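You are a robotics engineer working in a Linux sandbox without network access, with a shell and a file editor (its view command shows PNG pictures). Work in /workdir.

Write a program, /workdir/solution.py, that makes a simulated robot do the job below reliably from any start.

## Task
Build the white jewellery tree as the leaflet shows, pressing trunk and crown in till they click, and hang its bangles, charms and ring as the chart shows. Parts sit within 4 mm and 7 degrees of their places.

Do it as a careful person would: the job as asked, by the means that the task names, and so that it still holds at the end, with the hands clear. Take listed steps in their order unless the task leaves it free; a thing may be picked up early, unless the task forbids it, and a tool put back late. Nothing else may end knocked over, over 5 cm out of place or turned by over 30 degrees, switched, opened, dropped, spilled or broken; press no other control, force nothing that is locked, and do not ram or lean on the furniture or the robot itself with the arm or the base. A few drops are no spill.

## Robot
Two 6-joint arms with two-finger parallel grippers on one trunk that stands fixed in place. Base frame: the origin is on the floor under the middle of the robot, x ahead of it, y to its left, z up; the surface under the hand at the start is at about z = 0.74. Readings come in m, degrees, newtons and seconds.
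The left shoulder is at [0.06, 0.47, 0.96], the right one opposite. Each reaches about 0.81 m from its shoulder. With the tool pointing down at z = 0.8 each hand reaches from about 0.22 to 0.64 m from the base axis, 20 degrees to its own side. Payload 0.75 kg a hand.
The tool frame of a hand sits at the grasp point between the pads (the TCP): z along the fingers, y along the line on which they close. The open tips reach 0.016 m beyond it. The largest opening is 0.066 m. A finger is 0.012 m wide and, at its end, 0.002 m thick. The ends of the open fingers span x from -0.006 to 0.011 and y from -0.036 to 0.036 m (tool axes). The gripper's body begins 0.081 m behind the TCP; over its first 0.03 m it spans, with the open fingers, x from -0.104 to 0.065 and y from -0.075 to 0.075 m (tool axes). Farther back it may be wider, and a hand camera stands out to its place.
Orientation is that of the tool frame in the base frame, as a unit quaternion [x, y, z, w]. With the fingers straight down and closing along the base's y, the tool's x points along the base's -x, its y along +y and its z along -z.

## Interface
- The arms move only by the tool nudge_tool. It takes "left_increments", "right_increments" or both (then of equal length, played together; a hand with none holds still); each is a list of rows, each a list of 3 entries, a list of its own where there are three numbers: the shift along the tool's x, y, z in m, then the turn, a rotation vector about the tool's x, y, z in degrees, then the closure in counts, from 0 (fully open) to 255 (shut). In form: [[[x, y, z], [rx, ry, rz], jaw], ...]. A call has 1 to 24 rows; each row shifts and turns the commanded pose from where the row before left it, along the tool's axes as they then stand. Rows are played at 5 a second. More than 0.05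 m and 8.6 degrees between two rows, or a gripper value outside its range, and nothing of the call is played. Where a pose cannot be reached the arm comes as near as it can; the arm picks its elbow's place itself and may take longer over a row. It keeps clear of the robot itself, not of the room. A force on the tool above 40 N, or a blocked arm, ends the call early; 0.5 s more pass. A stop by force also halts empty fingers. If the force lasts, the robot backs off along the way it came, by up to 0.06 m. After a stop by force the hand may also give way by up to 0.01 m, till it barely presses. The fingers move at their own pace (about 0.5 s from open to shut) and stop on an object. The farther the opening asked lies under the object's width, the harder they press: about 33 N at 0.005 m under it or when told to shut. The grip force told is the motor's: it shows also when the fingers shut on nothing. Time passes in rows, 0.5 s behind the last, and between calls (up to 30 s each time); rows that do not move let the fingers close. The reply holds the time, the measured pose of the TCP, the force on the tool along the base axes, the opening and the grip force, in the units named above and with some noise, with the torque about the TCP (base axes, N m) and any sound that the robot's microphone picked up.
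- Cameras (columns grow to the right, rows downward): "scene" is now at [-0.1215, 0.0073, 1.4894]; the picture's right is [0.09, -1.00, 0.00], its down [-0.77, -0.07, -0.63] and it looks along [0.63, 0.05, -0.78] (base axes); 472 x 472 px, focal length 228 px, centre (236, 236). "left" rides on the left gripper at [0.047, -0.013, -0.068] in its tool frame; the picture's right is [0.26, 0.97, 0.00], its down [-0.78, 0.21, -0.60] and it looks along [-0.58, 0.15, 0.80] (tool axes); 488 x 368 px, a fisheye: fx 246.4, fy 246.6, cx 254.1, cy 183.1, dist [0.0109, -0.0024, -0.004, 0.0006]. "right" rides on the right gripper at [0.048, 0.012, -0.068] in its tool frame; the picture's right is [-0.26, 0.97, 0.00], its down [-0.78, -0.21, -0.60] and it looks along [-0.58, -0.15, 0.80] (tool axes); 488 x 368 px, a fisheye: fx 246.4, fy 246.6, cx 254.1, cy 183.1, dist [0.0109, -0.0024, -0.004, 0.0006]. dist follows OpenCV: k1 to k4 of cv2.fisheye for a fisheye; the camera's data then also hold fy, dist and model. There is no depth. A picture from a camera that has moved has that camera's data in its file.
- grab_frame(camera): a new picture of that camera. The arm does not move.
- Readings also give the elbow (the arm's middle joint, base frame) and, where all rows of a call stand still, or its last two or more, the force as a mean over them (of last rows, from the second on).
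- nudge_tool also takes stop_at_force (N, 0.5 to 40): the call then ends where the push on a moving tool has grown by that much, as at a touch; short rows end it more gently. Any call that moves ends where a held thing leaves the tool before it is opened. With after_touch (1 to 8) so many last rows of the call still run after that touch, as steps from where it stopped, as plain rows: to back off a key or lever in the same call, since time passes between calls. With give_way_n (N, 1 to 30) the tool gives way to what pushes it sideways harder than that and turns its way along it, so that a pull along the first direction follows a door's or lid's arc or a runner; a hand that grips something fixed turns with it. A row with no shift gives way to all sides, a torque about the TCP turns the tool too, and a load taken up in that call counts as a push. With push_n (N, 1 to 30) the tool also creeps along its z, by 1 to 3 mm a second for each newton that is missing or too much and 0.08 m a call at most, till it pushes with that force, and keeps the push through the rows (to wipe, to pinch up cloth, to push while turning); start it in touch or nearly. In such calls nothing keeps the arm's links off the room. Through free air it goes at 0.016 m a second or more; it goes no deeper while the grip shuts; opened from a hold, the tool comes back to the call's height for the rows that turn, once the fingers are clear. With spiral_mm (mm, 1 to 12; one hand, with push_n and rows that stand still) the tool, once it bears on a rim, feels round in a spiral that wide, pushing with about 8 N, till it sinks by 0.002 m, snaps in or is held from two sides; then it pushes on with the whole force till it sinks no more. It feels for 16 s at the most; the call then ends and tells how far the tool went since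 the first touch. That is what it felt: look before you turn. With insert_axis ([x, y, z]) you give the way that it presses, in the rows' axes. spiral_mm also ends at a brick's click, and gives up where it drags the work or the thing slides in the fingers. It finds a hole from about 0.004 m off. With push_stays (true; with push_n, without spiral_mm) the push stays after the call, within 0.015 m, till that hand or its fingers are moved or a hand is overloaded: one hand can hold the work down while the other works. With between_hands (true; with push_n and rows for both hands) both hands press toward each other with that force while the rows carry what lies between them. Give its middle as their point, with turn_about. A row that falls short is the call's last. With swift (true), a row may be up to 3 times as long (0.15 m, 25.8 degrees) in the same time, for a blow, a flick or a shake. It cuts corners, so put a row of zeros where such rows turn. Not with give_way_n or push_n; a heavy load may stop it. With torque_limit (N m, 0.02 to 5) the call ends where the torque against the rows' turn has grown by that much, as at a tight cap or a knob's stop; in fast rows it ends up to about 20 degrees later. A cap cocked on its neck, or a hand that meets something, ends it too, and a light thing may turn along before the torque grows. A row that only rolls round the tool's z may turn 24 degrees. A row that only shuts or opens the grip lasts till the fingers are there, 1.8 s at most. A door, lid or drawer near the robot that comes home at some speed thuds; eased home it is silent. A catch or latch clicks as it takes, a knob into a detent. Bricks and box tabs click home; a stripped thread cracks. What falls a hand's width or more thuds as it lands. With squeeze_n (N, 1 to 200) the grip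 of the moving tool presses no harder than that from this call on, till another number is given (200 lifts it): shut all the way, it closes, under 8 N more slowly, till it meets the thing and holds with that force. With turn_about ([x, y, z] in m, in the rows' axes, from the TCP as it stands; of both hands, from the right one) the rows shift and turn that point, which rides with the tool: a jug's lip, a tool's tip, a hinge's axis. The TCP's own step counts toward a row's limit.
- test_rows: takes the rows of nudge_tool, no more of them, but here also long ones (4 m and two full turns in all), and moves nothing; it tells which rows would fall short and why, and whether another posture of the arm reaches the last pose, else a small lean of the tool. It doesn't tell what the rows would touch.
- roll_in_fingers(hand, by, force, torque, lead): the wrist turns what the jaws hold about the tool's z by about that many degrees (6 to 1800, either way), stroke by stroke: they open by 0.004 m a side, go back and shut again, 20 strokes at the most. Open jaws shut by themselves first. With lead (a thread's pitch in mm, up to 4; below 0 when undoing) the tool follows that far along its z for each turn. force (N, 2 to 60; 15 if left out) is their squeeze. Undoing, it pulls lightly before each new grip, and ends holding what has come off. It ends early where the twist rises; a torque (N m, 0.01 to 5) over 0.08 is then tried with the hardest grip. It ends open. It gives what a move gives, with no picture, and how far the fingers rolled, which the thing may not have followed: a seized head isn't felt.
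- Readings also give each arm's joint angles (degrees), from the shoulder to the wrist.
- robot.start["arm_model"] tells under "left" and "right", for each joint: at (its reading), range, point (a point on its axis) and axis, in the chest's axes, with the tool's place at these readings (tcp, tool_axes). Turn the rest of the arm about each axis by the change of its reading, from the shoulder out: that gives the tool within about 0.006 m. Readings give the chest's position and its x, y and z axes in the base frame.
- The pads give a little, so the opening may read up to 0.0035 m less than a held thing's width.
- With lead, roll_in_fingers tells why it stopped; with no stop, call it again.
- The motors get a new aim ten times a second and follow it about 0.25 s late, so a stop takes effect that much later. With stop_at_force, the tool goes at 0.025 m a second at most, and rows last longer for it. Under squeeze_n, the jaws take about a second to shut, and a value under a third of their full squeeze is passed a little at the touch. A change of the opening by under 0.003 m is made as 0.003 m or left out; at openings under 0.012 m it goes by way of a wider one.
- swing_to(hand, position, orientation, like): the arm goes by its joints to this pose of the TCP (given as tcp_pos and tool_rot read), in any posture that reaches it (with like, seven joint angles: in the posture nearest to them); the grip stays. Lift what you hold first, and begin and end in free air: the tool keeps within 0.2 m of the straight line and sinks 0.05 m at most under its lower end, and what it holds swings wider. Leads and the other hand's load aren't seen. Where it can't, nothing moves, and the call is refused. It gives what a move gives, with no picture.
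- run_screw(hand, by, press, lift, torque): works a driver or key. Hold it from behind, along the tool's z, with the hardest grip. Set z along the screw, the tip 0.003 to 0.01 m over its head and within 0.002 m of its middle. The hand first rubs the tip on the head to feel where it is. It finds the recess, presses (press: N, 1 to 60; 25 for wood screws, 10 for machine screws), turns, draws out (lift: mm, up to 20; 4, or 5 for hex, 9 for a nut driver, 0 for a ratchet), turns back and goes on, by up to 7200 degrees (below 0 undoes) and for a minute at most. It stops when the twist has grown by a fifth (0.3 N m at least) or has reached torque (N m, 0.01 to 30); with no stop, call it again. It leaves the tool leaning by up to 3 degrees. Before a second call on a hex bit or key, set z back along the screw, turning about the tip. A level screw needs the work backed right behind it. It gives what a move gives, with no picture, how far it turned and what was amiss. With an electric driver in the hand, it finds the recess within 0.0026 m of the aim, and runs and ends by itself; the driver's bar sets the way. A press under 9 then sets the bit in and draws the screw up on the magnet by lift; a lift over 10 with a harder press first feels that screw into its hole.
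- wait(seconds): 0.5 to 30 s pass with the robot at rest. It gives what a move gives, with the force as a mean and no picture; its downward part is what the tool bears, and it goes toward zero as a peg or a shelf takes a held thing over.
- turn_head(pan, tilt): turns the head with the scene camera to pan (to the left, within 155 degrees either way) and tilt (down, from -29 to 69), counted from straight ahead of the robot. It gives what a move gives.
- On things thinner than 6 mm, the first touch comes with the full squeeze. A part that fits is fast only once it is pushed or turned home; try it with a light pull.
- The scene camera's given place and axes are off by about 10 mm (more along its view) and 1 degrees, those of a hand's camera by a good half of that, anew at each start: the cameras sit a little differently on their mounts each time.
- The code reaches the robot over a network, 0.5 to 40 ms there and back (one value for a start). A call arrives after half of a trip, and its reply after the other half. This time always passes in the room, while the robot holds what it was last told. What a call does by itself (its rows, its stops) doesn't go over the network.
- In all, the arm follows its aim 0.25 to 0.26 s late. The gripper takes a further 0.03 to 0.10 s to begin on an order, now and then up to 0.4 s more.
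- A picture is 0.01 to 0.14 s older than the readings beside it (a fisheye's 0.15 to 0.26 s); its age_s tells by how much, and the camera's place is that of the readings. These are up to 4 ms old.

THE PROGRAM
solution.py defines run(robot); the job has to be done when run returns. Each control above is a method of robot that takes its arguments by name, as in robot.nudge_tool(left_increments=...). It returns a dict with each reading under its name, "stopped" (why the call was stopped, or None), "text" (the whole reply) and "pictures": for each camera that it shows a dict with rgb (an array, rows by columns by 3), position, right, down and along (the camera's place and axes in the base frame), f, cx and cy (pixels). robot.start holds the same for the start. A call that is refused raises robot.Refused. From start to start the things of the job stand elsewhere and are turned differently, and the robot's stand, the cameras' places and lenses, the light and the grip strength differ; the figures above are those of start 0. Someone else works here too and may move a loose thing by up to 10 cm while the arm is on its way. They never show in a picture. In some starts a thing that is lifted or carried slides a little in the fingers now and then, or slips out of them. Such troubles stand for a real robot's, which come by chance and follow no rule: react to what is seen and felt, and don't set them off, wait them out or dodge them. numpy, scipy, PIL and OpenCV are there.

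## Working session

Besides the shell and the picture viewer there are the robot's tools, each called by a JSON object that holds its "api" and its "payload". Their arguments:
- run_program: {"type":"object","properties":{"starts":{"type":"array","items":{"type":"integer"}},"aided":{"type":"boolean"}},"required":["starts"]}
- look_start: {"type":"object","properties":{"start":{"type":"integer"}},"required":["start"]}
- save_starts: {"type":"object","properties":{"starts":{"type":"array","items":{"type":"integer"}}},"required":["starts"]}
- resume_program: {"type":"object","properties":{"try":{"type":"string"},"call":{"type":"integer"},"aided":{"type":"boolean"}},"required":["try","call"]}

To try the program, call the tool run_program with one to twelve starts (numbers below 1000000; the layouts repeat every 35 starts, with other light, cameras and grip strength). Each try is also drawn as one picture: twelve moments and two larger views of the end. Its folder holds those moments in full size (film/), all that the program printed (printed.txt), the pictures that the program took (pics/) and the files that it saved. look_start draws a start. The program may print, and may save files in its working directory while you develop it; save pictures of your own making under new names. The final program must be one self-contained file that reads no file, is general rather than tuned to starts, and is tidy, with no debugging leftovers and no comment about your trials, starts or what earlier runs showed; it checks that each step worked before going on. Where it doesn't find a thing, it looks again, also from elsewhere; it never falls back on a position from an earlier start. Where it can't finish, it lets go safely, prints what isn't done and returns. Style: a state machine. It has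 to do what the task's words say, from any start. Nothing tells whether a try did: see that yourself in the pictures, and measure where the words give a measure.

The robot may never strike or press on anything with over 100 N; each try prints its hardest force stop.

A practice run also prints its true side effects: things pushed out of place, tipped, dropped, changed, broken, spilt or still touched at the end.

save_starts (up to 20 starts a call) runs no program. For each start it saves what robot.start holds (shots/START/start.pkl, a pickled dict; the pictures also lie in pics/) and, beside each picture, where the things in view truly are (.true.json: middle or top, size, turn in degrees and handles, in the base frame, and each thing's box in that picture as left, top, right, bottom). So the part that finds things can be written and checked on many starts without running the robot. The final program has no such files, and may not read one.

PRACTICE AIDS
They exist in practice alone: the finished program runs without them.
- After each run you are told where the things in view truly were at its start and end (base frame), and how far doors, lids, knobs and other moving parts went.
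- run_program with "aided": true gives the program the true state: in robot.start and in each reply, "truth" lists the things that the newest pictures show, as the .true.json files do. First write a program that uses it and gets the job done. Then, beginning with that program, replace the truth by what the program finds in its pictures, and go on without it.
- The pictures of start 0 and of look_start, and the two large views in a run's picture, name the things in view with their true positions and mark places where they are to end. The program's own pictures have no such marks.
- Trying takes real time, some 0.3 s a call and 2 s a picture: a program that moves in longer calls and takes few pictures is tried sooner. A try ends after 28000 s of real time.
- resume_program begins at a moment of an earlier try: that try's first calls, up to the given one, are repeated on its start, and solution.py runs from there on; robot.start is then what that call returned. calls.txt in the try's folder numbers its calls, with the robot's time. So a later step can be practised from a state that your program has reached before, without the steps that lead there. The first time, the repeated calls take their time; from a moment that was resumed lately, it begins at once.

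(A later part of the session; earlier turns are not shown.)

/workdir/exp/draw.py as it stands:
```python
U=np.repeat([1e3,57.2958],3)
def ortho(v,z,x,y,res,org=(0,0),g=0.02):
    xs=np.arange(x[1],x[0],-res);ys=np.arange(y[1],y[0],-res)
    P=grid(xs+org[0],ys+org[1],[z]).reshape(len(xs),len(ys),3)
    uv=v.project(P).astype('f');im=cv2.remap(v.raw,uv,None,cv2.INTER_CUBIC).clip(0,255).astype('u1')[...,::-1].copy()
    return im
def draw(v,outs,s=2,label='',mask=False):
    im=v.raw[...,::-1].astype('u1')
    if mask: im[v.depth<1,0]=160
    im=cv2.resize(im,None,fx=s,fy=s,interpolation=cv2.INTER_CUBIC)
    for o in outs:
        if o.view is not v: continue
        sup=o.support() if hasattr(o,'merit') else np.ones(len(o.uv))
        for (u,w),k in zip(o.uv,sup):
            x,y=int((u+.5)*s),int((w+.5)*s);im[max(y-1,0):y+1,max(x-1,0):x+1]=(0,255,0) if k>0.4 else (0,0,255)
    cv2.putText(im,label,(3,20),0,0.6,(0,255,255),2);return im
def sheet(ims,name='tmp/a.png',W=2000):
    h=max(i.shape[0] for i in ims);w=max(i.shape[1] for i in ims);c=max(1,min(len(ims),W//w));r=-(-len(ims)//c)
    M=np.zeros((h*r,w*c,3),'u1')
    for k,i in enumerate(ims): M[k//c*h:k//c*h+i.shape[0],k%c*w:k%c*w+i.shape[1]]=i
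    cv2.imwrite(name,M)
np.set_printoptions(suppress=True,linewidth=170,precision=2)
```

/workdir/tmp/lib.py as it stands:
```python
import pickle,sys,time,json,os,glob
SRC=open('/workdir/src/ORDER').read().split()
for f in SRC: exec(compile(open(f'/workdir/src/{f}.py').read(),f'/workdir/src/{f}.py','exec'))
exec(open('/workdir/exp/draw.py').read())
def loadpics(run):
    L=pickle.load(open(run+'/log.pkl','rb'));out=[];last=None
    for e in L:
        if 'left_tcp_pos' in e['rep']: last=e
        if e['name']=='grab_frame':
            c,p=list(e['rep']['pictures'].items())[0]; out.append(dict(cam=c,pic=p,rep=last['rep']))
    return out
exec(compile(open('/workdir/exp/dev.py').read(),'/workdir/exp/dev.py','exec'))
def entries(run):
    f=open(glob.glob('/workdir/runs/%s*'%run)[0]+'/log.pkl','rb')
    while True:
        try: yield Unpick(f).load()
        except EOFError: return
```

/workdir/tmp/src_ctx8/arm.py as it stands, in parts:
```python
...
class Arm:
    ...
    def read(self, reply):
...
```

```bash
cd /workdir; cat src/arm.py
```

```text
# ------------------------------------------------------------------ an arm

class Setback(Exception):
    """A step has not worked; the state machine decides how to go on."""


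LEVERS = np.array([0.65, 0.65, 0.45, 0.15, 0.2, 0.08])
PARKED = rad([-6, -20, 95, 0, 80, 0])
URGE, STRAIGHT_WRIST = rad([0.04, 0.15, 0.15]), rad(6)
STIFFNESS = np.array([250, 190, 420, 60, 60, 20])


def friction_lead(q, heading=0):
    """How far the aims of the three big joints have to lead them: they sag and drag the more, the more they bear."""
    fore = q[1] + q[2]
    reach = np.sin(q[1] + UPPER_LEAN), np.sin(fore), np.sin(fore) * np.cos(q[4]) + np.cos(fore) * np.sin(q[4]) * np.cos(q[3])
    load = np.array([[0, 0, 0], [0.52, 0.36, 0.12], [0, 0.75, 0.25]]) @ reach
    sag, drag = load * [0, 1.81, 0.49] + [0, 0.13, 0], np.abs(load) * [0, 1.12, 0.27] + [0.15, 0.38, 0.3]
    return rad(np.r_[heading * drag - sag, 0, 0, 0])


class Arm:
    """Drives one arm, and learns from its camera where the tool truly is.

    The errors are those of the arm's stand (6), of its joint readings (6), of the tool
    in the present posture (6) and of the camera's mount (6), kept by a Kalman filter.
    """

    PLAY = slice(12, 18)
    SPREAD = np.r_[mm(15, 15, 3), rad([0.4, 0.4, 0.6]), rad([1, 1, 1, 2.5, 2, 2.5]),
                   mm(0.5, 0.5, 0.5), rad([0.15] * 3), mm(0.3, 0.5, 0.3), rad([0.2] * 3)]

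    def __init__(self, robot, hand):
        self.robot, self.hand, self.gripper = robot, hand, Gripper(hand)
        self.errors, self.cov = np.zeros(24), np.diag(self.SPREAD ** 2)
        self.mount, self.field, self.whites = MOUNT[hand], None, [np.ones(3)] * 3
        self.tool, self.other, self.held, self.jaw = Node(np.eye(4)), None, None, 0
        self.q = read_joints(hand, robot.start)
        self.aim, self.heading, self.urge, self.way_out = self.q.copy(), np.zeros(3), np.zeros(3), []
        self.heard_click = self.heard_fall = False
        self.read(robot.start)

    @property
    def balance(self):
        return np.median(self.whites, 0)

    # What the readings mean

    def read(self, reply):
        q = read_joints(self.hand, reply)
        fade = np.ones(24)
        fade[self.PLAY] = 0.98 * math.exp(-norm(q - self.q) / 0.8)
        self.errors *= fade
        self.cov = self.cov * np.outer(fade, fade) + np.diag((1 - fade ** 2) * self.SPREAD ** 2)
        self.q, self.reply, self.opening = q, reply, reply[self.hand + "_opening"]
        self.tool.local = self.tool_at(q)

    def _stand(self, errors):
        return pose(SHOULDER[self.hand]) @ untwist(errors) @ pose(-SHOULDER[self.hand])

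    def tool_at(self, q, errors=None):
        errors = self.errors if errors is None else errors
        return self._stand(errors) @ forward(self.hand, q + errors[6:12]) @ untwist(errors[self.PLAY])

    def camera(self, errors=None):
        errors = self.errors if errors is None else errors
        return self.tool_at(self.q, errors) @ untwist(errors[18:]) @ self.mount

    def camera_slopes(self):
        back = inv(self.camera())
        return np.array([twist(back @ self.camera(self.errors + step)) / 1e-5 for step in 1e-5 * np.eye(24)]).T

    def camera_node(self):
        node, slopes = Node(self.camera()), self.camera_slopes()
        node.cov = slopes @ self.cov @ slopes.T
        return node

    def learn(self, seen):
        """Take in the camera pose that a picture has shown, fitted with camera_node as its prior."""
        for _ in range(2):
            slopes = self.camera_slopes()
            expected = slopes @ self.cov @ slopes.T
            gain = self.cov @ slopes.T @ np.linalg.inv(expected)
            self.errors += gain @ twist(inv(self.camera()) @ seen.T)
        values, vectors = np.linalg.eigh(self.cov - gain @ (expected - seen.cov) @ gain.T)
        self.cov = vectors * np.maximum(values, 1e-9) @ vectors.T
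        self.tool.local = self.tool_at(self.q)

    def solve(self, T):
        """Joint readings of both postures for true tool poses, and their room to the limits."""
        q, room = postures(self.hand, inv(self._stand(self.errors)) @ T @ inv(untwist(self.errors[self.PLAY])))
        return q - self.errors[6:12], room

    def follow(self, poses, like=None):
        """The joint path through tool poses, keeping the present posture or a given one."""
        path = [self.q if like is None else like]
        for choices in self.solve(np.array(poses))[0]:
            choices = path[-1] + (choices - path[-1] + np.pi) % (2 * np.pi) - np.pi
            path.append(choices[norm(choices - path[-1], axis=1).argmin()])
        return path[1:]

    def links(self, q):
        """Beads that fill the forearm and the wrist."""
        elbow, wrist, _, T = chain(self.hand, q + self.errors[6:12])
        centres = np.stack([elbow + s * (wrist - elbow) for s in np.linspace(0, 1, 8)]
                           + [wrist + 0.035 * T[..., :3, 2]], -2)
        return np.concatenate([apply(self._stand(self.errors), centres), np.full(centres.shape[:-1] + (1,), 0.055)], -1)

    def beads(self, q=None):
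        q, hand = self.q if q is None else q, self.gripper.beads(self.opening)
        return np.vstack([np.c_[apply(self.tool_at(q), hand[:, :3]), hand[:, 3] + 0.002], self.links(q)])

    # Moving

    def call(self, control, **arguments):
        try:
            reply = control(**arguments)
        except self.robot.Refused as refusal:
            raise Setback(f"a move of the {self.hand} arm was refused: {refusal}") from None
        self.read(reply)
        self.other.read(reply)
        sounds = str(reply.get("heard"))
        self.heard_click |= "snap" in sounds or "click" in sounds
        if "thud" in sounds:
            self.heard_fall = True
            self.ease()
            raise Setback("something has fallen")
        return reply

    def nudge(self, rows):
        return self.call(self.robot.nudge_tool, **{self.hand + "_increments": rows})

    def still(self, count):
        return [[[0, 0, 0], [0, 0, 0], self.jaw]] * count

    def swing(self, aim):
        T = forward(self.hand, aim)
        reply = self.call(self.robot.swing_to, hand=self.hand, position=T[:3, 3].tolist(),
                          orientation=Rotation.from_matrix(T[:3, :3]).as_quat().tolist(),
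                          like=np.insert(deg(aim), 2, 0).tolist())
        self.aim = np.array(aim)
        return reply

    def ease(self):
        """Command the pose at which the arm stays where it is without pressing."""
        self.heading = np.zeros(3)
        self.swing(self.q + friction_lead(self.q))

    def rest(self, rows=1):
        """Take the lead off the joints, so that the arm neither presses nor creeps."""
        self.heading = np.zeros(3)
        self.play([self.q + friction_lead(self.q)], rows)

    def play(self, aims, rest=0):
        """Command joint aims in turn: by rows, but by swings where the wrist passes through straight."""
        rows, skipped = [], 0
        for k, aim in enumerate(aims):
            if abs(aim[4]) < STRAIGHT_WRIST and skipped < 3 and k < len(aims) - 1:
                skipped += 1
            elif skipped or aim[4] * self.aim[4] < 0:
                self._send(rows)
                self._check(self.swing(aim))
                rows, skipped = [], 0
            else:
                distance, angle = gap(forward(self.hand, self.aim), forward(self.hand, aim))
                poses = forward(self.hand, np.linspace(self.aim, aim, 2 + int(max(distance / 0.046, angle / 8))))
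                steps = [twist(inv(A) @ B) for A, B in itertools.pairwise(poses)]
                rows += [[step[:3].tolist(), deg(step[3:]).tolist(), self.jaw] for step in steps]
                self.aim = np.array(aim)
        self._send(rows + self.still(rest))
        distance, angle = gap(forward(self.hand, self.aim), forward(self.hand, self.q))
        if distance > 0.1 or angle > 12 or abs(self.aim[3] - self.q[3]) > rad(90):
            self.ease()
            raise Setback(f"the {self.hand} arm has not followed its path")

    def _send(self, rows):
        for first in range(0, len(rows), 24):
            self._check(self.nudge(rows[first:first + 24]))

    def _check(self, reply):
        if reply["stopped"] or "out of reach" in reply["text"]:
            self.ease()
            raise Setback(reply["stopped"] or f"the {self.hand} arm has fallen short")

    def travel(self, path, pace=0.035, stay=False):
        """Go through joint waypoints, leading each big joint by what its friction takes.

        An arm that is to stay gives up that lead at the end, for it would creep on.
        """
        aims, last, turned = [], self.q, self.q[:3]
        for a, b in itertools.pairwise([self.q] + list(path)):
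            distance, angle = np.sum([gap(*pair) for pair in itertools.pairwise(self.tool_at(np.linspace(a, b, 5)))], 0)
            count = 1 + int(max(distance / pace, angle / 7.5, deg(np.abs(b - a).max()) / 12))
            for q in np.linspace(a, b, count + 1)[1:]:
                moved = np.abs(q[:3] - turned) > rad(0.1)
                heading = np.where(moved, np.sign(q[:3] - turned), self.heading)
                if heading[1] != self.heading[1] and not stay:
                    aims.append(last + friction_lead(last, 0.7 * heading))
                aims.append(q + friction_lead(q, heading))
                self.heading, turned, last = heading, np.where(moved, q[:3], turned), q
        self.urge, self.heading = np.zeros(3), self.heading * (not stay)
        self.play(aims + [aims[-1], last + friction_lead(last)] * stay, rest=1 + stay)
        dev.note("stay" if stay else "travel", self.hand, deg(q), deg(self.q - q), heading, deg(aims[-1] - q)[:3], "miss %.1f" % (1e3 * gap(self.tool_at(last), self.tool.T)[0]))
        self._expect(gap(self.tool_at(last), self.tool.T)[0] < (0.02 if stay else 0.01))

    def _expect(self, arrived):
        if not arrived:
            self.rest()
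            raise Setback(f"the {self.hand} arm is held up")

    def _miss(self, target, point):
        T = self.tool.T
        return np.r_[apply(target, point) - apply(T, point), 0.035 * rotvec(target[:3, :3] @ T[:3, :3].T)]

    def correct(self, target, point, stir=0, firm=False):
        """One small step that brings a point of the tool's frame to where a target pose puts it.

        The shoulder and elbow are rough when they turn back, so the wrist stands in where it can;
        a firm step is made from the shoulder. Stirring, the point also goes once round a small level circle.
        """
        miss, J = self._miss(target, point), jacobian(self.hand, self.q + self.errors[6:12])
        J = np.vstack([J[:3] + cross(J[3:].T, self.tool.T[:3, :3] @ point).T, 0.035 * J[3:]])
        options = []
        for shoulder, elbow in itertools.product((0, 1)[firm:], (0, 1)):
            A = J * [1, shoulder, elbow, 1, 1, 1]
            step = np.linalg.solve(A.T @ A + 5e-5 * np.eye(6), A.T @ miss)
            reversals = np.sum((np.sign(step[1:3]) != self.heading[1:]) * [shoulder, elbow])
            options.append((norm(A @ step - miss) + 5e-4 * reversals + 1e-4 * (shoulder + elbow), step))
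        step = min(options, key=lambda option: option[0])[1]
        before, lead, driven = self.q, (self.aim - self.q) * [1, 1, 1, 0.6, 0.6, 0.6], np.abs(step[:3]) > rad(0.02)
        usual = friction_lead(self.q, np.sign(step[:3]))
        for j in np.flatnonzero(driven):
            if np.sign(step[j]) != self.heading[j]:
                self.heading[j], self.urge[j] = np.sign(step[j]), 0
                lead[j] += 0.85 * (usual[j] - lead[j])
            else:
                lead[j] = usual[j] + self.heading[j] * self.urge[j] * URGE[j]
        A = J * [1, 0, 0, 1, 1, 1] * np.c_[[1, 1, 0.5, 1, 1, 1]]
        circle = stir * compass(6)[:6 * bool(stir)] @ np.linalg.solve(A.T @ A + 3e-3 * np.eye(6), A[:3].T).T
        self.play(self.q + step + lead + np.vstack([circle, np.zeros(6)]), rest=1)
        progress = (self.q - before)[:3] * self.heading / (np.abs(step[:3]) + 1e-9)
        self.urge = np.clip(self.urge + driven * ((progress < 0.3) - 3 * (progress > 0.7)), 0, 8)
        dev.note("settle", self.hand, miss * 1e3, "step", deg(step[:3]), "got", deg(self.q - before)[:3], "lead", deg(self.aim - self.q), self.urge)

    def settle(self, target, within=0.001, point=None, tries=5):
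        """Correct until a point that rides with the tool is where the target pose puts it."""
        point = np.zeros(3) if point is None else apply(inv(self.tool.T), point)
        for _ in range(tries):
            if norm(self._miss(target, point).reshape(2, 3), axis=1).max() < within:
                break
            self.correct(target, point)
        self._expect(norm(self._miss(target, point)[:3]) < within + 0.004)

    def glide(self, target, within=None, point=None, pace=0.012):
        """Move the tool in a straight line; with a tolerance, settle there."""
        start = self.tool.T
        count = 1 + int(gap(start, target)[0] / pace)
        self.travel(self.follow([blend(start, target, (k + 1) / count) for k in range(count)]), 1.2 * pace)
        if within:
            self.settle(target, within, point)

    def withdraw(self):
        """Go through the tool poses that lead from close quarters back into free air."""
        while self.way_out:
            self.glide(self.way_out.pop(0), pace=0.007)
            if not self.way_out:
                self.rest()

    def push(self, target, force):
        """Aim at a tool pose, with each joint wound up by its share of a force."""
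        q = self.follow([target])[0]
        lead = jacobian(self.hand, q)[:3].T @ force / STIFFNESS
        self.heading = np.sign(q - self.q)[:3]
        share = np.clip((q - self.q)[:3] / rad(0.3), -1, 1)
        share[1] = self.heading[1] = 1
        self.play([q + lead + friction_lead(q, share)], rest=1)

    def set_jaws(self, opening, rest=3):
        self.jaw = int(np.clip(round(255 * (1 - opening / FULL_OPENING)), 0, 255))
        if rest:
            self.nudge(self.still(rest))


# --------------------------------------------------------------- free space

class Space:
    """What one arm has to keep clear of: beads, boxes and the table."""

    FAR = 0.03

    def __init__(self, arm, beads, boxes, load=None):
        self.arm, self.beads, self.boxes = arm, beads, boxes
        self.load = np.zeros((0, 4)) if load is None else load
        groups = [beads[beads[:, 3] < 0.005], beads[(beads[:, 3] >= 0.005) & (beads[:, 3] < 0.02)],
                  beads[beads[:, 3] >= 0.02]]
        self.trees = [(cKDTree(group[:, :3]), np.r_[group[:, 3], 0]) for group in groups if len(group)]

    def from_boxes(self, points):
        distance = points[..., 2] - TABLE
        for back, half, top in self.boxes:
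            low = points[..., 2] < top + 0.09
            out = np.abs(apply(back, points[low])) - half
            distance[low] = np.minimum(distance[low], np.maximum(np.maximum(out[:, 0], out[:, 1]), out[:, 2]))
        return distance

    def from_solids(self, points, within=0.0):
        distance = self.from_boxes(points)
        for tree, sizes in self.trees:
            nearest, index = tree.query(points, distance_upper_bound=within + sizes.max() + self.FAR)
            distance = np.minimum(distance, nearest - sizes[index])
        return distance

    def around(self, points, radii):
        """The least room around each set of beads."""
        return (self.from_solids(points, np.max(radii)) - radii).min(-1)

    def hand_room(self, tools, opening):
        """The room around the gripper at each of some tool poses."""
        room, hand = [], self.arm.gripper.beads(opening)
        for T in np.array_split(tools, 1 + len(tools) // 200):
            least = (self.from_boxes(apply_each(T, hand[:, :3])) - hand[:, 3]).min(1)
            local = np.float32(self.beads[:, :3]) @ np.float32(T[:, :3, :3]) - np.float32(T[:, None, :3, 3] @ T[:, :3, :3])
            out = np.abs(local - np.float32([-0.023, 0, -0.075])) - np.float32([0.093, 0.078, 0.094])
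            i, k = np.nonzero(np.maximum(np.maximum(out[..., 0], out[..., 1]), out[..., 2]) < self.beads[:, 3] + self.FAR)
            np.minimum.at(least, i, self.arm.gripper.distance(local[i, k], opening) - self.beads[k, 3])
            room.append(least)
        return np.minimum(np.concatenate(room), self.FAR)

    def room(self, q, opening=None):
        """The room around the arm, the gripper and its load in each of some postures."""
        if not len(q):
            return np.zeros(0)
        tools, links = self.arm.tool_at(q), self.arm.links(q)
        room = np.minimum(self.hand_room(tools, self.arm.opening if opening is None else opening),
                          self.around(links[..., :3], links[..., 3]))
        if len(self.load):
            room = np.minimum(room, self.around(apply_each(tools, self.load[:, :3]), self.load[:, 3]))
        return room

    def blocks(self, eye, points):
        """Which points cannot be seen from the eye."""
        rays, centres = points - eye, self.beads[:, :3] - eye
        ahead = centres @ unit(rays).T
        along = np.clip(ahead, 0, norm(rays, axis=1) - 0.014)
        hit = along * (2 * ahead - along) > np.c_[dot(centres, centres) - (self.beads[:, 3] + 0.003) ** 2]
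        return hit.any(0) | (self.from_boxes(eye + np.linspace(0.1, 0.95, 18)[:, None, None] * rays) < 0).any(0)

    def way_clear(self, q):
        """Small steps from a posture out to where there is ample room."""
        way, room = [q], self.room(q[None])[0]
        while room < 0.026 and len(way) < 15:
            steps = np.clip(way[-1] + 0.01 * unit(random.normal(size=(60, 6))) / LEVERS, JOINT_LOW, JOINT_HIGH)
            rooms = self.room(steps)
            if rooms.max() < room + 0.0003:
                break
            way, room = way + [steps[rooms.argmax()]], rooms.max()
        return way

    def route(self, goal):
        """Joint waypoints to a goal, found by two random trees; None where there is no way."""
        ends, margin = np.array([self.arm.q, goal]), 0.025
        end_room = np.maximum(self.room(ends), 0)

        def advance(a, b):
            """The farthest free posture on the line from a to b."""
            line = np.linspace(a, b, 2 + int(norm((b - a) * LEVERS) / 0.012))
            for chunk in np.array_split(line[1:], 1 + len(line) // 24):
                near_ends = end_room - 0.002 + 8 * margin * norm((chunk[:, None] - ends) * LEVERS, axis=2)
                for q, free in zip(chunk, self.room(chunk) > np.minimum(margin, near_ends.min(1))):
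                    if not free:
                        return a
                    a = q
            return b

        if advance(ends[0], goal) is goal:
            return [goal]
        trees = [[self.way_clear(q)] for q in ends]
        for k in range(600):
            margin, ways = np.interp(k, (100, 500), (0.025, 0.007)), [None, None]
            detour = rad(random.normal([-8, -25, 8, 0, 0, 0], [20, 18, 25, 30, 35, 35])) * random.uniform(0.3, 1.6)
            target = np.clip(ends[0] + random.uniform(-0.1, 1.1) * (ends[1] - ends[0]) + detour, JOINT_LOW, JOINT_HIGH)
            for side in (k % 2, 1 - k % 2):
                way = trees[side][norm((np.array([way[-1] for way in trees[side]]) - target) * LEVERS, axis=1).argmin()]
                target = advance(way[-1], target)
                ways[side] = way + [target]
                if target is not way[-1]:
                    trees[side].append(ways[side])
            if ways[0][-1] is ways[1][-1]:
                stops = [q for a, b in itertools.pairwise(ways[0] + ways[1][-2::-1]) for q in np.linspace(a, b, 4)[1:]]
                path = [ends[0]]
                while stops:
                    skip = next(k for k in reversed(range(len(stops))) if not k or advance(path[-1], stops[k]) is stops[k])
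                    path, stops = path + [stops[skip]], stops[skip + 1:]
                return path[1:]
        return None
```

```bash
cd /workdir; cat src/shapes.py; cat tmp/ed.py
```

```text
# ------------------------------------------------------------ shape models

(ANY, WHITE, WOOD, LIGHT, SILVER, GOLD, RED, ORANGE, YELLOW, GREEN, TEAL, BLUE, PURPLE) = range(13)


class Shape:
    """Solids (rods, tubes, boxes) and samples of the outlines that they show. Built in mm.

    A sample holds its place, tangent, outward direction, the normal of its face, a signed
    radius (on the outline of a rod), its spacing, the material inside, and whether it shows
    only against the background. The beads are spheres that fill the rods and tubes.
    """

    def __init__(self, material=WHITE, spacing=2.5):
        self.material, self.spacing = material, spacing
        self.samples = np.zeros((0, 16))
        self.rods = np.zeros((0, 9))
        self.boxes = np.zeros((0, 6))
        self.beads = np.zeros((0, 4))

    def _sample(self, places, tangent, spacing, out=0, face=0, radius=0, material=None, rim=False):
        rows = np.zeros((len(places), 16))
        rows[:, 0:3], rows[:, 3:6], rows[:, 6:9], rows[:, 9:12] = places / 1e3, tangent, out, face
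        rows[:, 12], rows[:, 13], rows[:, 15] = radius / 1e3, spacing / 1e3, rim
        rows[:, 14] = self.material if material is None else material
        self.samples = np.vstack([self.samples, rows])

    def _along(self, a, b):
        n = max(2, int(min(norm(b - a) / self.spacing + 0.437, 60)))
        return (np.arange(n) + 0.5) / n, norm(b - a) / n

    def fill(self, places, radii):
        self.beads = np.vstack([self.beads, np.c_[places, radii * np.ones(len(places))] / 1e3])

    def line(self, a, b, out, face=0, material=None, rim=False):
        a, b = np.array(a, float), np.array(b, float)
        s, spacing = self._along(a, b)
        self._sample(a + s[:, None] * (b - a), unit(b - a), spacing, out, face, material=material, rim=rim)

    def circle(self, centre, radius, face=0, outward=1, rim=False, count=20):
        """A circle about z; with outward -1 it is the mouth of a bore."""
        out = compass(count)
        self._sample(centre + radius * out, cross(EZ, out), 2 * np.pi * radius / count,
                     outward * out, face, rim=rim)

    def rod(self, a, b, ra, rb=None, flat_ends=False):
        a, b, rb = np.array(a, float), np.array(b, float), ra if rb is None else rb
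        self.rods = np.vstack([self.rods, np.r_[a, b, ra, rb, 0] / 1e3])
        s, spacing = self._along(a, b)
        for side in (1, -1):
            self._sample(a + s[:, None] * (b - a), unit(b - a), spacing, radius=side * (ra + s * (rb - ra)))
        inset = min(0.5, 0.6 * ra / norm(b - a)) if flat_ends else 0
        s = np.linspace(inset, 1 - inset, 2 + int(norm(b - a) / max(ra, 4)))
        self.fill(a + s[:, None] * (b - a), ra + s * (rb - ra))

    def drum(self, low, high, ra, rb):
        """An upright rod with flat ends."""
        self.rod(low * EZ, high * EZ, ra, rb, flat_ends=True)
        self.circle(low * EZ, ra)
        self.circle(high * EZ, rb)

    def ball(self, centre, radius):
        turn = np.arange(6)[:, None] * 2.4
        height = (np.arange(6)[:, None] + 0.5) / 6
        tangents = np.hstack([np.sqrt(1 - height ** 2) * np.hstack([np.cos(turn), np.sin(turn)]), height])
        for side in (1, -1):
            self._sample(np.tile(np.array(centre, float), (6, 1)), tangents, 0.8 * radius, radius=side * radius)
        self.fill([centre], radius)

    def limb(self, points, *radii):
        """A chain of rods with a round tip; its girth runs through the given radii."""
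        radii = np.interp(np.linspace(0, 1, len(points)), np.linspace(0, 1, len(radii)), radii)
        for k in range(len(points) - 1):
            self.rod(points[k], points[k + 1], radii[k], radii[k + 1])
        self.ball(points[-1], radii[-1])

    def band(self, outer, inner, width):
        """A short tube about z."""
        self.rods = np.vstack([self.rods, np.r_[-width / 2 * EZ, width / 2 * EZ, outer, outer, inner] / 1e3])
        wall = (outer - inner) / 2
        for side in (1, -1):
            self._sample(np.outer([-0.3, 0, 0.3], width * EZ), EZ, width / 3, radius=side * outer)
            for radius, outward in ((outer, 1), (inner, -1)):
                self.circle(side * width / 2 * EZ, radius, side * EZ, outward, True, 24 + int(outer))
        for z in (wall - width / 2, 0, width / 2 - wall):
            self.fill(compass(int(1.3 * outer)) * (inner + wall) + z * EZ, wall + 0.3)

    def peg(self, half_x, half_y, length):
        """A square-cut wooden peg under the origin."""
        self.block(0, 0, half_x, half_y, -length, 0, ANY, top=False)
        self.outline((0, 0, -length), half_x, half_y, material=ANY, face=-EZ)
        self.fill(np.outer([half_x - length, -half_x], EZ), half_y)

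    def outline(self, centre, half_x, half_y, yaw=0.0, outward=1, material=None, face=EZ):
        """A level rectangle; with outward -1 it is the mouth of a hole."""
        R = rot(EZ * rad(yaw))
        for u, v, hu, hv in ((R[:, 0], R[:, 1], half_x, half_y), (R[:, 1], R[:, 0], half_y, half_x)):
            for side in (1, -1):
                middle = np.array(centre) + side * hu * u
                self.line(middle - hv * v, middle + hv * v, outward * side * u, face, material)

    def box(self, x, y, half_x, half_y, low, high):
        self.boxes = np.vstack([self.boxes, np.r_[x, y, (low + high) / 2, half_x, half_y, (high - low) / 2] / 1e3])

    def block(self, x, y, half_x, half_y, low, high, material=None, top=True, sides=True):
        self.box(x, y, half_x, half_y, low, high)
        if top:
            self.outline((x, y, high), half_x, half_y, material=material)
        for u, v, hu, hv in ((EX, EY, half_x, half_y), (EY, EX, half_y, half_x)) if sides else ():
            for side in (1, -1):
                middle = np.array([x, y, low]) + side * hu * u
                self.line(middle - hv * v, middle + hv * v, -EZ, side * u, material)
                for end in (1, -1):
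                    corner = middle + end * hv * v
                    self.line(corner, corner + EZ * (high - low), end * v, side * u, material)


def compass(count):
    """Level directions, evenly spread."""
    turn = np.arange(count)[:, None] * 2 * np.pi / count
    return np.cos(turn) * EX + np.sin(turn) * EY


class Node:
    """A frame whose pose in its parent is known to within a covariance; it may carry a shape.

    A fit is drawn toward the expected pose, where one is given, else toward the present one.
    It is missed when the latest pictures should have shown it well and did not.
    """

    def __init__(self, local, shape=None, parent=None):
        self.local, self.shape, self.parent = local.copy(), shape, parent
        self.cov, self.expected, self.missed = None, None, False

    @property
    def T(self):
        return self.local if self.parent is None else self.parent.T @ self.local

    @property
    def beads(self):
        return np.c_[apply(self.T, self.shape.beads[:, :3]), self.shape.beads[:, 3]]

    @property
    def middle(self):
        return apply(self.T, self.shape.beads[:, :3].mean(0))

    def doubt(self, mm, degrees):
        self.cov = np.diag(np.r_[np.ones(3) * mm / 1e3, rad(np.ones(3) * degrees)] ** 2 + 1e-12)
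        return self

    def loosen(self, mm, degrees, about=None):
        """Add to the doubt a shift along, and a turn about, the axes of some pose."""
        about = pose(self.shape.beads[:, :3].mean(0)) if about is None else inv(self.T) @ about
        R = about[:3, :3]
        spread = np.block([[R, cross(about[:3, 3], R.T).T], [0 * R, R]]) * np.r_[np.ones(3) * mm / 1e3, rad(np.ones(3) * degrees)]
        self.cov = self.cov + spread @ spread.T

    def attach(self, parent):
        self.local = self.T if parent is None else inv(parent.T) @ self.T
        self.parent = parent

    def lineage(self):
        return [self] + (self.parent.lineage() if self.parent else [])


def hidden(eye, points, bodies, shrink=0.0004):
    """Which of the points lie behind a solid of the bodies, seen from the eye."""
    out = np.zeros(len(points), bool)
    for body in bodies:
        back = inv(body.T)
        o = apply(back, eye)
        d = (points - eye) @ back[:3, :3].T
        rods, boxes = body.shape.rods, body.shape.boxes
        dd = dot(d, d)[:, None]
        if len(rods):
            centre, axis = (rods[:, 0:3] + rods[:, 3:6]) / 2 - o, rods[:, 3:6] - rods[:, 0:3]
            half = norm(axis, axis=1) / 2
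            i, k = np.nonzero(dot(centre, centre) - (d @ centre.T) ** 2 / dd < half ** 2 + rods[:, 6:8].max(1) ** 2)
            if len(i):
                axis, c, ray, h = axis[k] / (2 * half[k, None]), centre[k], d[i], half[k] - shrink
                h0, dh = -dot(c, axis), dot(ray, axis) + 1e-12
                t1, t2 = (-h - h0) / dh, (h - h0) / dh
                low, high = np.maximum(np.minimum(t1, t2), 0), np.minimum(np.maximum(t1, t2), 1)
                p0, dp = -c - h0[:, None] * axis, ray - dh[:, None] * axis
                t = np.clip(-dot(p0, dp) / (dot(dp, dp) + 1e-12), low, high)
                radius = rods[k, 6] + (rods[k, 7] - rods[k, 6]) * (0.5 + (h0 + t * dh) / (2 * half[k]))
                widest = np.maximum(norm(p0 + low[:, None] * dp, axis=1), norm(p0 + high[:, None] * dp, axis=1))
                out[i[(low < high) & (norm(p0 + t[:, None] * dp, axis=1) < radius - shrink)
                      & (widest > rods[k, 8] + shrink)]] = True
        if len(boxes):
            centre, half = boxes[:, :3] - o, boxes[:, 3:] - shrink
            i, k = np.nonzero(dot(centre, centre) - (d @ centre.T) ** 2 / dd < dot(half, half))
            t1, t2 = (centre[k] - half[k]) / (d[i] + 1e-12), (centre[k] + half[k]) / (d[i] + 1e-12)
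            low, high = np.minimum(t1, t2).max(1), np.maximum(t1, t2).min(1)
            out[i[np.maximum(low, 0) < np.minimum(high, 1)]] = True
    return out


# ------------------------------------------------------------- the gripper

def prism(profile):
    """Corners (m) of a solid given as (x, z, lowest y, highest y) in mm."""
    return np.array([(x, y, z) for x, z, low, high in profile for y in (low, high)]) / 1e3


FINGER = prism([(-2.6, 15.5, 0, 2), (8.8, 15.5, 0, 2), (-21.5, -38, 5.4, 26), (19.5, -38, 5.4, 26)])
KNUCKLE = prism([(x, z, 5.4, 27) for x, z in
                 ((-22, -38), (18, -38), (24, -41.5), (27.5, -48), (27.5, -56), (22, -82), (-28, -82), (-28, -52))])
RAIL = prism([(x, z, -y, y) for x in (-28, 20) for z, y in ((-81, 75), (-103, 75), (-128, 52))])
HOUSING = prism([(x, z, -40, 40) for x in (-32, 28) for z in (-100, -165)])
BRACKET = prism([(x, z, -23, 23) for x, z in ((-30, -112), (-101, -93), (-112, -117), (-73, -137), (-30, -137))])
LENS_BOX = prism([(x, z, 2, 27) for x, z in ((24, -100), (66, -90), (66, -74), (52, -62), (40, -66))])
MOUNT = {"left": pose([0.0474, -0.0126, -0.0673], rot(rad([-31.156, -23.98, 72.45]))),
         "right": pose([0.0474, 0.0125, -0.0677], rot(rad([-25.70, -33.38, 100.82])))}
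FINGER_TIP, PAD_MIDDLE, FULL_OPENING = 0.0155, 0.003, 0.066
PINCH = np.array([PAD_MIDDLE, 0, 0.01])


def finger_shape(side):
    """The outline of the light background around a finger, as its hand's camera sees it."""
    shape, flip = Shape(LIGHT, 2), np.array([1, side, 1])
    shape.line(flip * (6.9, -0.1, 15), flip * (-1.4, -0.1, 15), -EZ, -side * EY)
    shape.line(flip * (-1.4, -0.1, 15), flip * (-25.6, 6.7, -51), unit(flip * (1, 1, 0)))
    back = flip * np.array([(8.5, 1.9, 15), (11.7, 8.8, -1), (14.6, 15.7, -16), (17.1, 21.6, -29)])
    knuckle = [flip * (15.3 + 11.8 * np.sin(a), 26.5, -50.5 + 11.8 * np.cos(a)) for a in rad(np.arange(30, 110, 15))]
    for points, out in ((back, -unit(flip)), (knuckle, -side * EY)):
        for a, b in itertools.pairwise(points):
            shape.line(a, b, out)
    return shape


def skin(corners, spacing):
    """Points spread over the hull of some corners."""
    weights = np.array([(a, b, 24 - a - b) for a in range(25) for b in range(25 - a)]) / 24
    points = np.vstack([weights @ corners[face] for face in ConvexHull(corners).simplices])
    kept, distance = list(corners), cKDTree(corners).query(points)[0]
    while distance.max() > spacing:
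        kept.append(points[distance.argmax()])
        distance = np.minimum(distance, norm(points - kept[-1], axis=1))
    return np.array(kept)


class Gripper:
    """The gripper's bulk in the tool frame: convex pieces, and points on them."""

    def __init__(self, hand):
        flip = np.array([1, -1, 1])
        pieces = [(FINGER, 1, 0), (FINGER * flip, -1, 0), (KNUCKLE, 1, 1), (KNUCKLE * flip, -1, 1),
                  (RAIL, 0, 3), (HOUSING, 0, 4), (BRACKET, 0, 4), (LENS_BOX * [1, SIDE[hand], 1], 0, 3)]
        self.corners = [(corners, slide) for corners, slide, _ in pieces]
        planes, points = [], []
        for corners, slide, margin in pieces:
            faces = np.unique(ConvexHull(corners).equations.round(6), axis=0)
            planes.append(np.c_[faces[:, :3], faces[:, 3] - margin / 1e3, -faces[:, 1] * slide / 2])
            spread = skin(corners, 0.007 if margin == 0 else 0.014)
            points.append(np.c_[spread, np.tile([margin / 1e3, slide / 2], (len(spread), 1))])
        self.starts = np.cumsum([0] + [len(p) for p in planes[:-1]])
        self.planes, self.points = np.vstack(planes).astype(np.float32), np.vstack(points)

    def beads(self, opening):
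        return self.points[:, :4] + np.outer(self.points[:, 4] * opening, [0, 1, 0, 0])

    def pieces(self, opening):
        return [corners + EY * slide * opening / 2 for corners, slide in self.corners]

    def distance(self, points, opening):
        """A lower bound on the distance of points in the tool frame from the gripper."""
        terms = np.empty((5, len(points)), np.float32)
        terms[:3], terms[3], terms[4] = points.T, 1, opening
        return np.min([(planes @ terms).max(0) for planes in np.split(self.planes, self.starts[1:])], 0)
def sub(f,*pairs):
    p='/workdir/src/%s.py'%f;s=open(p).read()
    for a,b in zip(pairs[::2],pairs[1::2]):
        if isinstance(a,tuple):
            i=s.index(a[0]);j=s.index(a[1],i+1) if a[1] else len(s);s=s[:i]+b+s[j:]
        else:
            assert s.count(a)==1,(f,a,s.count(a));s=s.replace(a,b)
    open(p,'w').write(s)
```

```bash
cd /workdir; grep -n "^def \|^[A-Z_, ]* = " src/kin.py; sed -n '/^def random_poses/,/^$/p;/^def backed/,/^$/p;/^def shifted/,/^$/p;/^def spread_out/,/^$/p' src/kin.py; cat tmp/smoke.py; cat tmp/l.sh
```

```text
14:EX, EY, EZ = np.eye(3)
20:def unit(v):
25:def cross(a, b):
31:def dot(a, b):
35:def grid(*axes):
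39:def ramp(x, zero, one):
43:def spread_out(points, most, spacing=0.0):
52:def rot(v):
57:def rotvec(R):
65:def pose(p=(0, 0, 0), R=None):
66:    T = np.eye(4)
73:def random_poses(count, low=0.0, high=0.0):
80:def inv(T):
84:def apply(T, points):
88:def apply_each(poses, points):
92:def shifted(T, d):
99:def backed(T, distance):
104:def twist(T):
108:def untwist(v):
112:def yawed(p, degrees):
116:def frame(z, x_hint):
123:def gap(A, B):
128:def blend(A, B, s):
135:HANDS = ("left", "right")
136:SIDE = {"left": -1.0, "right": 1.0}
137:SHOULDER = {"left": np.array([0.06, 0.47, 0.96]), "right": np.array([0.06, -0.47, 0.96])}
138:UPPER, UPPER_LEAN = math.hypot(0.05955, 0.3), math.atan2(0.05955, 0.3)
139:FOREARM, HAND_LENGTH = 0.3, 0.1998
140:JOINT_LOW = rad([-60, -95, 26, -172, -100, -172])
141:JOINT_HIGH = rad([100, 69.5, 172, 172, 120, 172])
144:def axis_turns(axis, a):
147:    R = np.zeros(np.shape(a) + (3, 3))
154:def chain(hand, q):
161:    R = fore @ axis_turns(1, q[..., 4]) @ axis_turns(2, s * q[..., 5])
162:    T = np.zeros(q.shape[:-1] + (4, 4))
167:def forward(hand, q):
171:def postures(hand, T):
180:    M = np.swapaxes(axis_turns(2, heading) @ axis_turns(1, lean + bend), -1, -2) @ T[..., :3, :3]
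188:def jacobian(hand, q):
198:def read_joints(hand, reply):
201:    T, J = forward(hand, told), jacobian(hand, told)
203:    A = np.vstack([J[:3] / 1e-4, J[3:] / 8e-4, np.eye(6) / 5e-4])
def spread_out(points, most, spacing=0.0):
    """Indices of some of the points, each the farthest from those before it."""
    chosen, distance = [], np.full(len(points), np.inf)
    while len(chosen) < most and distance.max() > spacing:
        chosen.append(distance.argmax())
        distance = np.minimum(distance, norm(points - points[chosen[-1]], axis=1))
    return np.array(chosen)

def random_poses(count, low=0.0, high=0.0):
    poses = np.tile(np.eye(4), (count, 1, 1))
    poses[:, :3, :3] = Rotation.random(count, random).as_matrix()
    poses[:, :3, 3] = random.uniform(low, high, (count, 3))
    return poses

def shifted(T, d):
    d = np.asarray(d, float)
    step = np.zeros(d.shape[:-1] + (4, 4))
    step[..., :3, 3] = d
    return T + step

def backed(T, distance):
    """Tool poses drawn back along their fingers."""
    return shifted(T, -distance * T[..., :3, 2])

exec(open('tmp/lib.py').read())
dev.show=lambda *a:0;dev.out=open('tmp/h.txt','w')
run=sys.argv[1];seen={};d=glob.glob('runs/%s*'%run)[0];last={}
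for l in open(d+'/out.txt'):
    w=l.split()
    if '=====' in w: last[int(w[0])]=w[3]
for n,s in last.items(): seen.setdefault(s,[]).append(n)
for s,ns in seen.items():
    for n in sorted({ns[0],ns[len(ns)//2],ns[-1]}):
        job=dev.replay(run,n);t=time.time()
        try: r=getattr(job,job.state.name.lower())()
        except (Setback,Replay.End) as e: r=str(e)[:40]
        except Exception: r=traceback.format_exc()[-600:]
        print(s,n,r,'%.1f'%(time.time()-t),end=' | ')
    print()
#!/bin/bash
# l.sh RUN [from to] : compact log
f=$(ls -d /workdir/runs/$1*|head -1)/out.txt
if [ -z "$2" ]; then grep -vE "locate .* True|locate camera .* w [0-9]{1,2} |proposal|settle|stay|travel|arm_model|stops so far|CHOOSE|===== VERIFY|===== INSPECT|===== BRING" $f | cut -c1-170
else awk -v a=$2 -v b=$3 '($1+0>=a && $1+0<=b)' $f | grep -vE "arm_model|stay|travel|BEGIN|REPLY \{'stops" | cut -c1-170; fi
```

```bash
cd /workdir; tmp/l.sh 023_start57 245 275 | cut -c1-260 | head -50
```

```text
 245  405.7 settle left [ 1.38 -1.38  5.   -0.19 -0.3  -0.06] step [-0.04 -0.34  0.  ] got [-0.01 -0.38 -0.07] lead [-0.12 -3.08 -0.36 -0.36  0.    0.22] [0. 0. 0.]
 245  405.7 drawn [ 0.86 -0.59  6.5 ] 0.1 [1.1, -6.0, -5.7]
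 246  406.6 settle left [-1.45  1.    5.    0.03  0.03 -0.07] step [ 0.25 -0.6   0.  ] got [ 0.1  -0.49 -0.03] lead [ 0.27 -3.25 -0.34 -0.46  0.45  0.31] [0. 0. 0.]
 246  406.6 drawn [-0.35  0.29  9.67] 0.6 [3.4, -4.2, -7.1]
 247  407.6 settle left [ 0.6  -0.49  5.   -0.25 -0.19 -0.2 ] step [ 0.02 -0.44  0.  ] got [ 0.03 -0.52  0.01] lead [ 0.25 -3.05 -0.35 -0.56  0.32  0.32] [0. 0. 0.]
 247  407.6 drawn [-0.29 -0.56 15.12] 0.5 [2.6, -5.2, -5.9]
 248  408.5 settle left [ 0.49  0.96  5.   -0.16 -0.15 -0.21] step [ 0.05 -0.52  0.  ] got [ 0.02 -0.78 -0.01] lead [ 0.18 -2.87 -0.34 -0.2   0.33  0.12] [0. 0. 0.]
 248  408.5 drawn [ 0.61 -1.01 23.57] 0.5 [5.5, -11.5, -6.2]
 250  410.7 rose [ 0.35  1.14 38.87] [-3.9, 8.3, 0.5]
 250  410.7 ===== INSPECT crown wall 523 cpu 61 mem 247
 251  410.7 locate camera blur 0.7 share 0.73 w 261 True  [-0.28 -0.26 -0.21 -0.01  0.13  0.09] [0.15 0.2  0.16 0.05 0.05 0.03] | 0.70/223 0.85/24 0.87/11 0.82/4 0.00/0
 251  410.7 locate crown blur 6.1 share 0.58 w 66 True  [-2.    0.98  0.38  0.46  0.38 -0.38] [0.45 0.16 0.11 0.27 0.63 1.16] |
 251  410.7 place cost 1.5
 251  410.7 ===== BRING crown wall 524 cpu 61 mem 247
 253  414.9 REFUSED swing_to it found no way there; nothing moved
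 253  414.9 SETBACK BRING a move of the left arm was refused: it found no way there; nothing moved
 253  414.9 ===== RECOVER crown wall 527 cpu 62 mem 247
 254  416.3 ===== INSPECT crown wall 528 cpu 62 mem 247
 255  416.3 locate crown blur 6.2 share 0.58 w 65 True  [ 1.09 -0.45 -0.23  0.58  0.13  0.53] [0.45 0.16 0.11 0.31 0.64 1.14] |
 255  416.3 place cost 1.4
 255  416.3 ===== BRING crown wall 529 cpu 62 mem 247
 256  416.3 REFUSED swing_to it found no way there; nothing moved
 256  416.3 SETBACK BRING a move of the left arm was refused: it found no way there; nothing moved
 256  416.3 ===== RECOVER crown wall 530 cpu 62 mem 247
 257  417.9 ===== INSPECT crown wall 531 cpu 62 mem 247
 258  417.9 locate crown blur 6.1 share 0.56 w 65 True  [ 0.2  -0.08 -0.03 -0.35 -0.58 -0.59] [0.45 0.16 0.12 0.31 0.66 1.16] |
 258  417.9 place cost 1.2
 258  417.9 ===== BRING crown wall 531 cpu 62 mem 247
 259  417.9 REFUSED swing_to it found no way there; nothing moved
 259  417.9 SETBACK BRING a move of the left arm was refused: it found no way there; nothing moved
 259  417.9 ===== RECOVER crown wall 532 cpu 62 mem 247
 260  419.5 vantage right 3.1
 262  424.4 locate camera blur 0.8 share 0.74 w 473 True  [-0.28  0.49  0.19  0.14  0.11  0.04] [0.28 0.25 0.15 0.05 0.06 0.03] | 0.73/297 0.81/84 0.74/72 0.62/20 0.00/0
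 262  424.4 vantage right 3.5
 266  430.7 locate camera blur 0.8 share 0.82 w 475 True  [-0.16  0.14 -0.12 -0.01  0.01  0.07] [0.23 0.3  0.17 0.06 0.04 0.03] | 0.84/293 0.86/88 0.74/89 0.77/4 0.00/0
 266  430.7 vantage right 4.8
 270  442.9 locate camera blur 0.7 share 0.78 w 457 True  [-0.25 -0.61 -0.06 -0.13  0.03  0.03] [0.3  0.29 0.17 0.06 0.05 0.03] | 0.76/231 0.86/79 0.73/70 0.73/49 0.84/27
 270  442.9 locate camera blur 19.0 share 0.77 w 830 True  [-0.05 -0.05  0.    0.   -0.    0.01] [0.06 0.06 0.   0.   0.   0.02] |
 270  442.9 REBASE [506.53  41.95 740.     0.    -0.     0.01]
 270  442.9 locate camera blur 19.3 share 0.84 w 251 True  [ 0.08  0.13 -0.   -0.    0.    0.01] [0.08 0.1  0.   0.   0.   0.07] |
 270  442.9 REBASE [55.33  0.2  32.54 -0.02  0.03  0.06]
 270  442.9 ===== INSPECT crown wall 554 cpu 64 mem 247
 271  442.9 locate crown blur 6.1 share 0.58 w 64 True  [ 0.25 -0.06 -0.08  0.27  0.16  0.1 ] [0.46 0.16 0.12 0.31 0.67 1.17] |
 271  442.9 place cost 1.2
 271  442.9 ===== BRING crown wall 556 cpu 64 mem 247
 272  442.9 REFUSED swing_to it found no way there; nothing moved
 272  442.9 SETBACK BRING a move of the left arm was refused: it found no way there; nothing moved
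 272  442.9 ===== RECOVER crown wall 556 cpu 64 mem 247
 273  445.3 ===== HAND_OVER crown wall 557 cpu 64 mem 247
 273  445.3 pass 67.5 [ 56.  50.  65.  97. -20. -41.] [ 29.  26.  82.  35.  52. -58.]
```

```bash
cd /workdir; export OMP_NUM_THREADS=1 OPENBLAS_NUM_THREADS=1; cat > tmp/r1.py <<'E'
exec(open('tmp/lib.py').read())
np.set_printoptions(suppress=True,precision=1,linewidth=200)
for run,ns in (('023_start57',(251,252,253,256,259,272)),('023_start37',(2005,2006))):
    E=entries(run)
    for n in ns:
        e=E[n] if isinstance(E,dict) else E[n-1]
        print(run,n,str([ (x if not isinstance(x,dict) else {k:(np.round(v,2) if k in('like','position','left_joint angles','right_joint angles') else '') for k,v in x.items() if k in('hand','like','position','left_joint angles','right_joint angles')}) for x in (e if not isinstance(e,dict) else e.values())])[:420])
E
python3 tmp/r1.py; grep -h REFUSED runs/02[0-3]*/out.txt | wc -l
```

```text
6Traceback (most recent call last):
  File "/workdir/tmp/r1.py", line 6, in <module>
    e=E[n] if isinstance(E,dict) else E[n-1]
                                      ~^^^^^
TypeError: 'generator' object is not subscriptable
```

```bash
cd /workdir; export OMP_NUM_THREADS=1 OPENBLAS_NUM_THREADS=1; cat tmp/lib.py; sed -i 's/E=entries(run)/E={e[0]:e for e in entries(run)}/' tmp/r1.py; python3 tmp/r1.py
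```

```text
import pickle,sys,time,json,os,glob
SRC=open('/workdir/src/ORDER').read().split()
for f in SRC: exec(compile(open(f'/workdir/src/{f}.py').read(),f'/workdir/src/{f}.py','exec'))
exec(open('/workdir/exp/draw.py').read())
def loadpics(run):
    L=pickle.load(open(run+'/log.pkl','rb'));out=[];last=None
    for e in L:
        if 'left_tcp_pos' in e['rep']: last=e
        if e['name']=='grab_frame':
            c,p=list(e['rep']['pictures'].items())[0]; out.append(dict(cam=c,pic=p,rep=last['rep']))
    return out
exec(compile(open('/workdir/exp/dev.py').read(),'/workdir/exp/dev.py','exec'))
def entries(run):
    f=open(glob.glob('/workdir/runs/%s*'%run)[0]+'/log.pkl','rb')
    while True:
        try: yield Unpick(f).load()
        except EOFError: returnTraceback (most recent call last):
  File "/workdir/tmp/r1.py", line 4, in <module>
    E={e[0]:e for e in entries(run)}
       ~^^^
KeyError: 0
```

```bash
cd /workdir; export OMP_NUM_THREADS=1 OPENBLAS_NUM_THREADS=1; cat > tmp/r1.py <<'E'
exec(open('tmp/lib.py').read())
np.set_printoptions(suppress=True,precision=1,linewidth=200)
for run,ns in (('023_start57',(250,252,253,256,259,272)),('023_start37',(2003,2004,2005,2006))):
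    for e in entries(run):
        if e['n'] in ns:
            a=[v for k,v in e.items() if k not in('n','name','rep') and isinstance(v,dict)][0]
            r=e['rep'] if isinstance(e['rep'],dict) else {}
            print(run,e['n'],e['name'],a.get('hand'),np.array(a.get('like',0)),np.array(r.get('left_joint angles',0)),np.array(r.get('right_joint angles',0)))
E
python3 tmp/r1.py 2>&1 | tail -12
```

```text
023_start57 250 nudge_tool None 0 [ 68.2  57.7   0.   58.3 -68.3  31.4  91.7] [ 21.   52.5   0.   56.5 -89.4 -69.3   8.8]
023_start57 252 nudge_tool None 0 [ 48.5  24.3   0.   72.4  88.7  11.3 -79.8] [ 21.   52.4   0.   56.5 -89.4 -69.4   8.8]
023_start57 253 swing_to left [  43.3   21.2    0.    76.3  133.6  -10.5 -124.2] 0 0
023_start57 256 swing_to left [  43.2   20.7    0.    77.1  132.4   -9.6 -122.9] 0 0
023_start57 259 swing_to left [  43.3   20.9    0.    76.6  132.7  -10.5 -123.2] 0 0
023_start57 272 swing_to left [  43.4   20.7    0.    77.   131.9  -10.  -122.3] 0 0
023_start37 2003 nudge_tool None 0 [ 53.1  36.4   0.   90.2 -71.  -22.2  30.9] [ 33.6   4.2   0.  121.6  63.6  27.8  60.7]
023_start37 2004 grab_frame None 0 0 0
023_start37 2005 nudge_tool None 0 [ 52.8  35.8   0.   79.9 -85.   -9.3  61.4] [ 33.5   4.2   0.  121.6  63.6  27.8  60.7]
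023_start37 2006 swing_to left [  55.3   37.5    0.    64.2 -109.3   11.5  106.6] 0 0
```

```bash
cd /workdir; export OMP_NUM_THREADS=1 OPENBLAS_NUM_THREADS=1; cat > tmp/r1.py <<'E'
exec(open('tmp/lib.py').read())
np.set_printoptions(suppress=True,precision=0,linewidth=200)
rows=[]
for d in sorted(glob.glob('runs/%s*'%sys.argv[1])):
    last=None
    for e in entries(d[5:]):
        r=e['rep'] if isinstance(e['rep'],dict) else {}
        if e['name']=='swing_to' and last:
            a=[v for k,v in e.items() if k not in('n','name','rep') and isinstance(v,dict)][0]
            q=np.array(last[a['hand']+'_joint angles']);l=np.array(a['like'])
            if q[5]*l[5]<0: rows.append(np.r_[int(d.split('start')[1]),e['n'],'left_joint angles' in r,q[4:],l[4:],np.abs(np.array(r.get(a['hand']+'_joint angles',l))-l).max(),r.get('clock',0)-last['clock']])
        if 'left_joint angles' in r: last=r
R=np.array(rows);print(len(R),R[:,2].mean())
d=np.abs(R[:,6]-R[:,3]);print(np.percentile(d,[50,75,90,99]))
print(R[np.argsort(-d)[:12]]);print(R[np.argsort(-np.abs(R[:,6]))[:12]])
E
python3 tmp/r1.py 023 2>&1 | tail -30
```

```text
451 0.9889135254988913
[ 9. 15. 20. 33.]
[[  57.  256.    0.   87.   11.  -78.  132.  -10. -123.    0. -416.]
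 [  57.  259.    0.   87.   11.  -79.  133.  -10. -123.    0. -418.]
 [  57.  253.    0.   89.   11.  -80.  134.  -10. -124.    0. -415.]
 [  57.  272.    0.   87.   11.  -78.  132.  -10. -122.    0. -443.]
 [  37.  523.    1.  -75.   -6.   83.  -41.    9.   71.    3.    1.]
 [  37. 1946.    1.   -9.   10.  -82.  -40.   -6.  -59.    1.    1.]
 [  57.  347.    1.  113.   -7. -131.   82.    9. -113.    3.    1.]
 [  54.  275.    1.   25.    6.  -64.   -6.  -10.  -50.    2.    1.]
 [  50.  193.    1.   89.  -10.   25.   60.   10.   32.    3.    1.]
 [  49. 1573.    1.  114.  -12.  -16.   85.   11.  -11.    2.    1.]
 [  40.  252.    1.   65.   12.   53.   93.   -8.   37.    1.    1.]
 [  49. 1490.    1.  -61.   10.  -76.  -88.  -11.  -59.    1.    1.]]
[[  50. 1252.    1. -171.   -6.   -8. -171.    5.   -6.    1.    1.]
 [  49. 1494.    1. -166.   -8.  -33. -168.   11.  -40.    1.    1.]
 [  37. 1853.    1.  167.   -7. -138.  167.    3. -133.    3.    1.]
 [  46. 1029.    1.  162.    9.   42.  158.  -10.   43.    1.    1.]
 [  57. 1101.    1.  159.    7.  -23.  158.   -6.  -19.    1.    1.]
 [  54. 1557.    1. -155.    7.  -31. -156.  -10.  -23.    3.    1.]
 [  44.  440.    1. -141.  -10.  140. -150.   10.  165.    2.    1.]
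 [  37. 1732.    1.  147.    7.   77.  149.   -8.   58.    2.    1.]
 [  47.  326.    1. -138.    7.  -86. -148.  -10.  -79.    2.    1.]
 [  37.  996.    1. -147.   -0.   38. -148.    7.   26.    2.    1.]
 [  37.  995.    1. -143.   -8.   50. -146.    0.   36.    2.    1.]
 [  57.  434.    1.  144.  -16.  -63.  145.    6.  -58.    2.    1.]]
```

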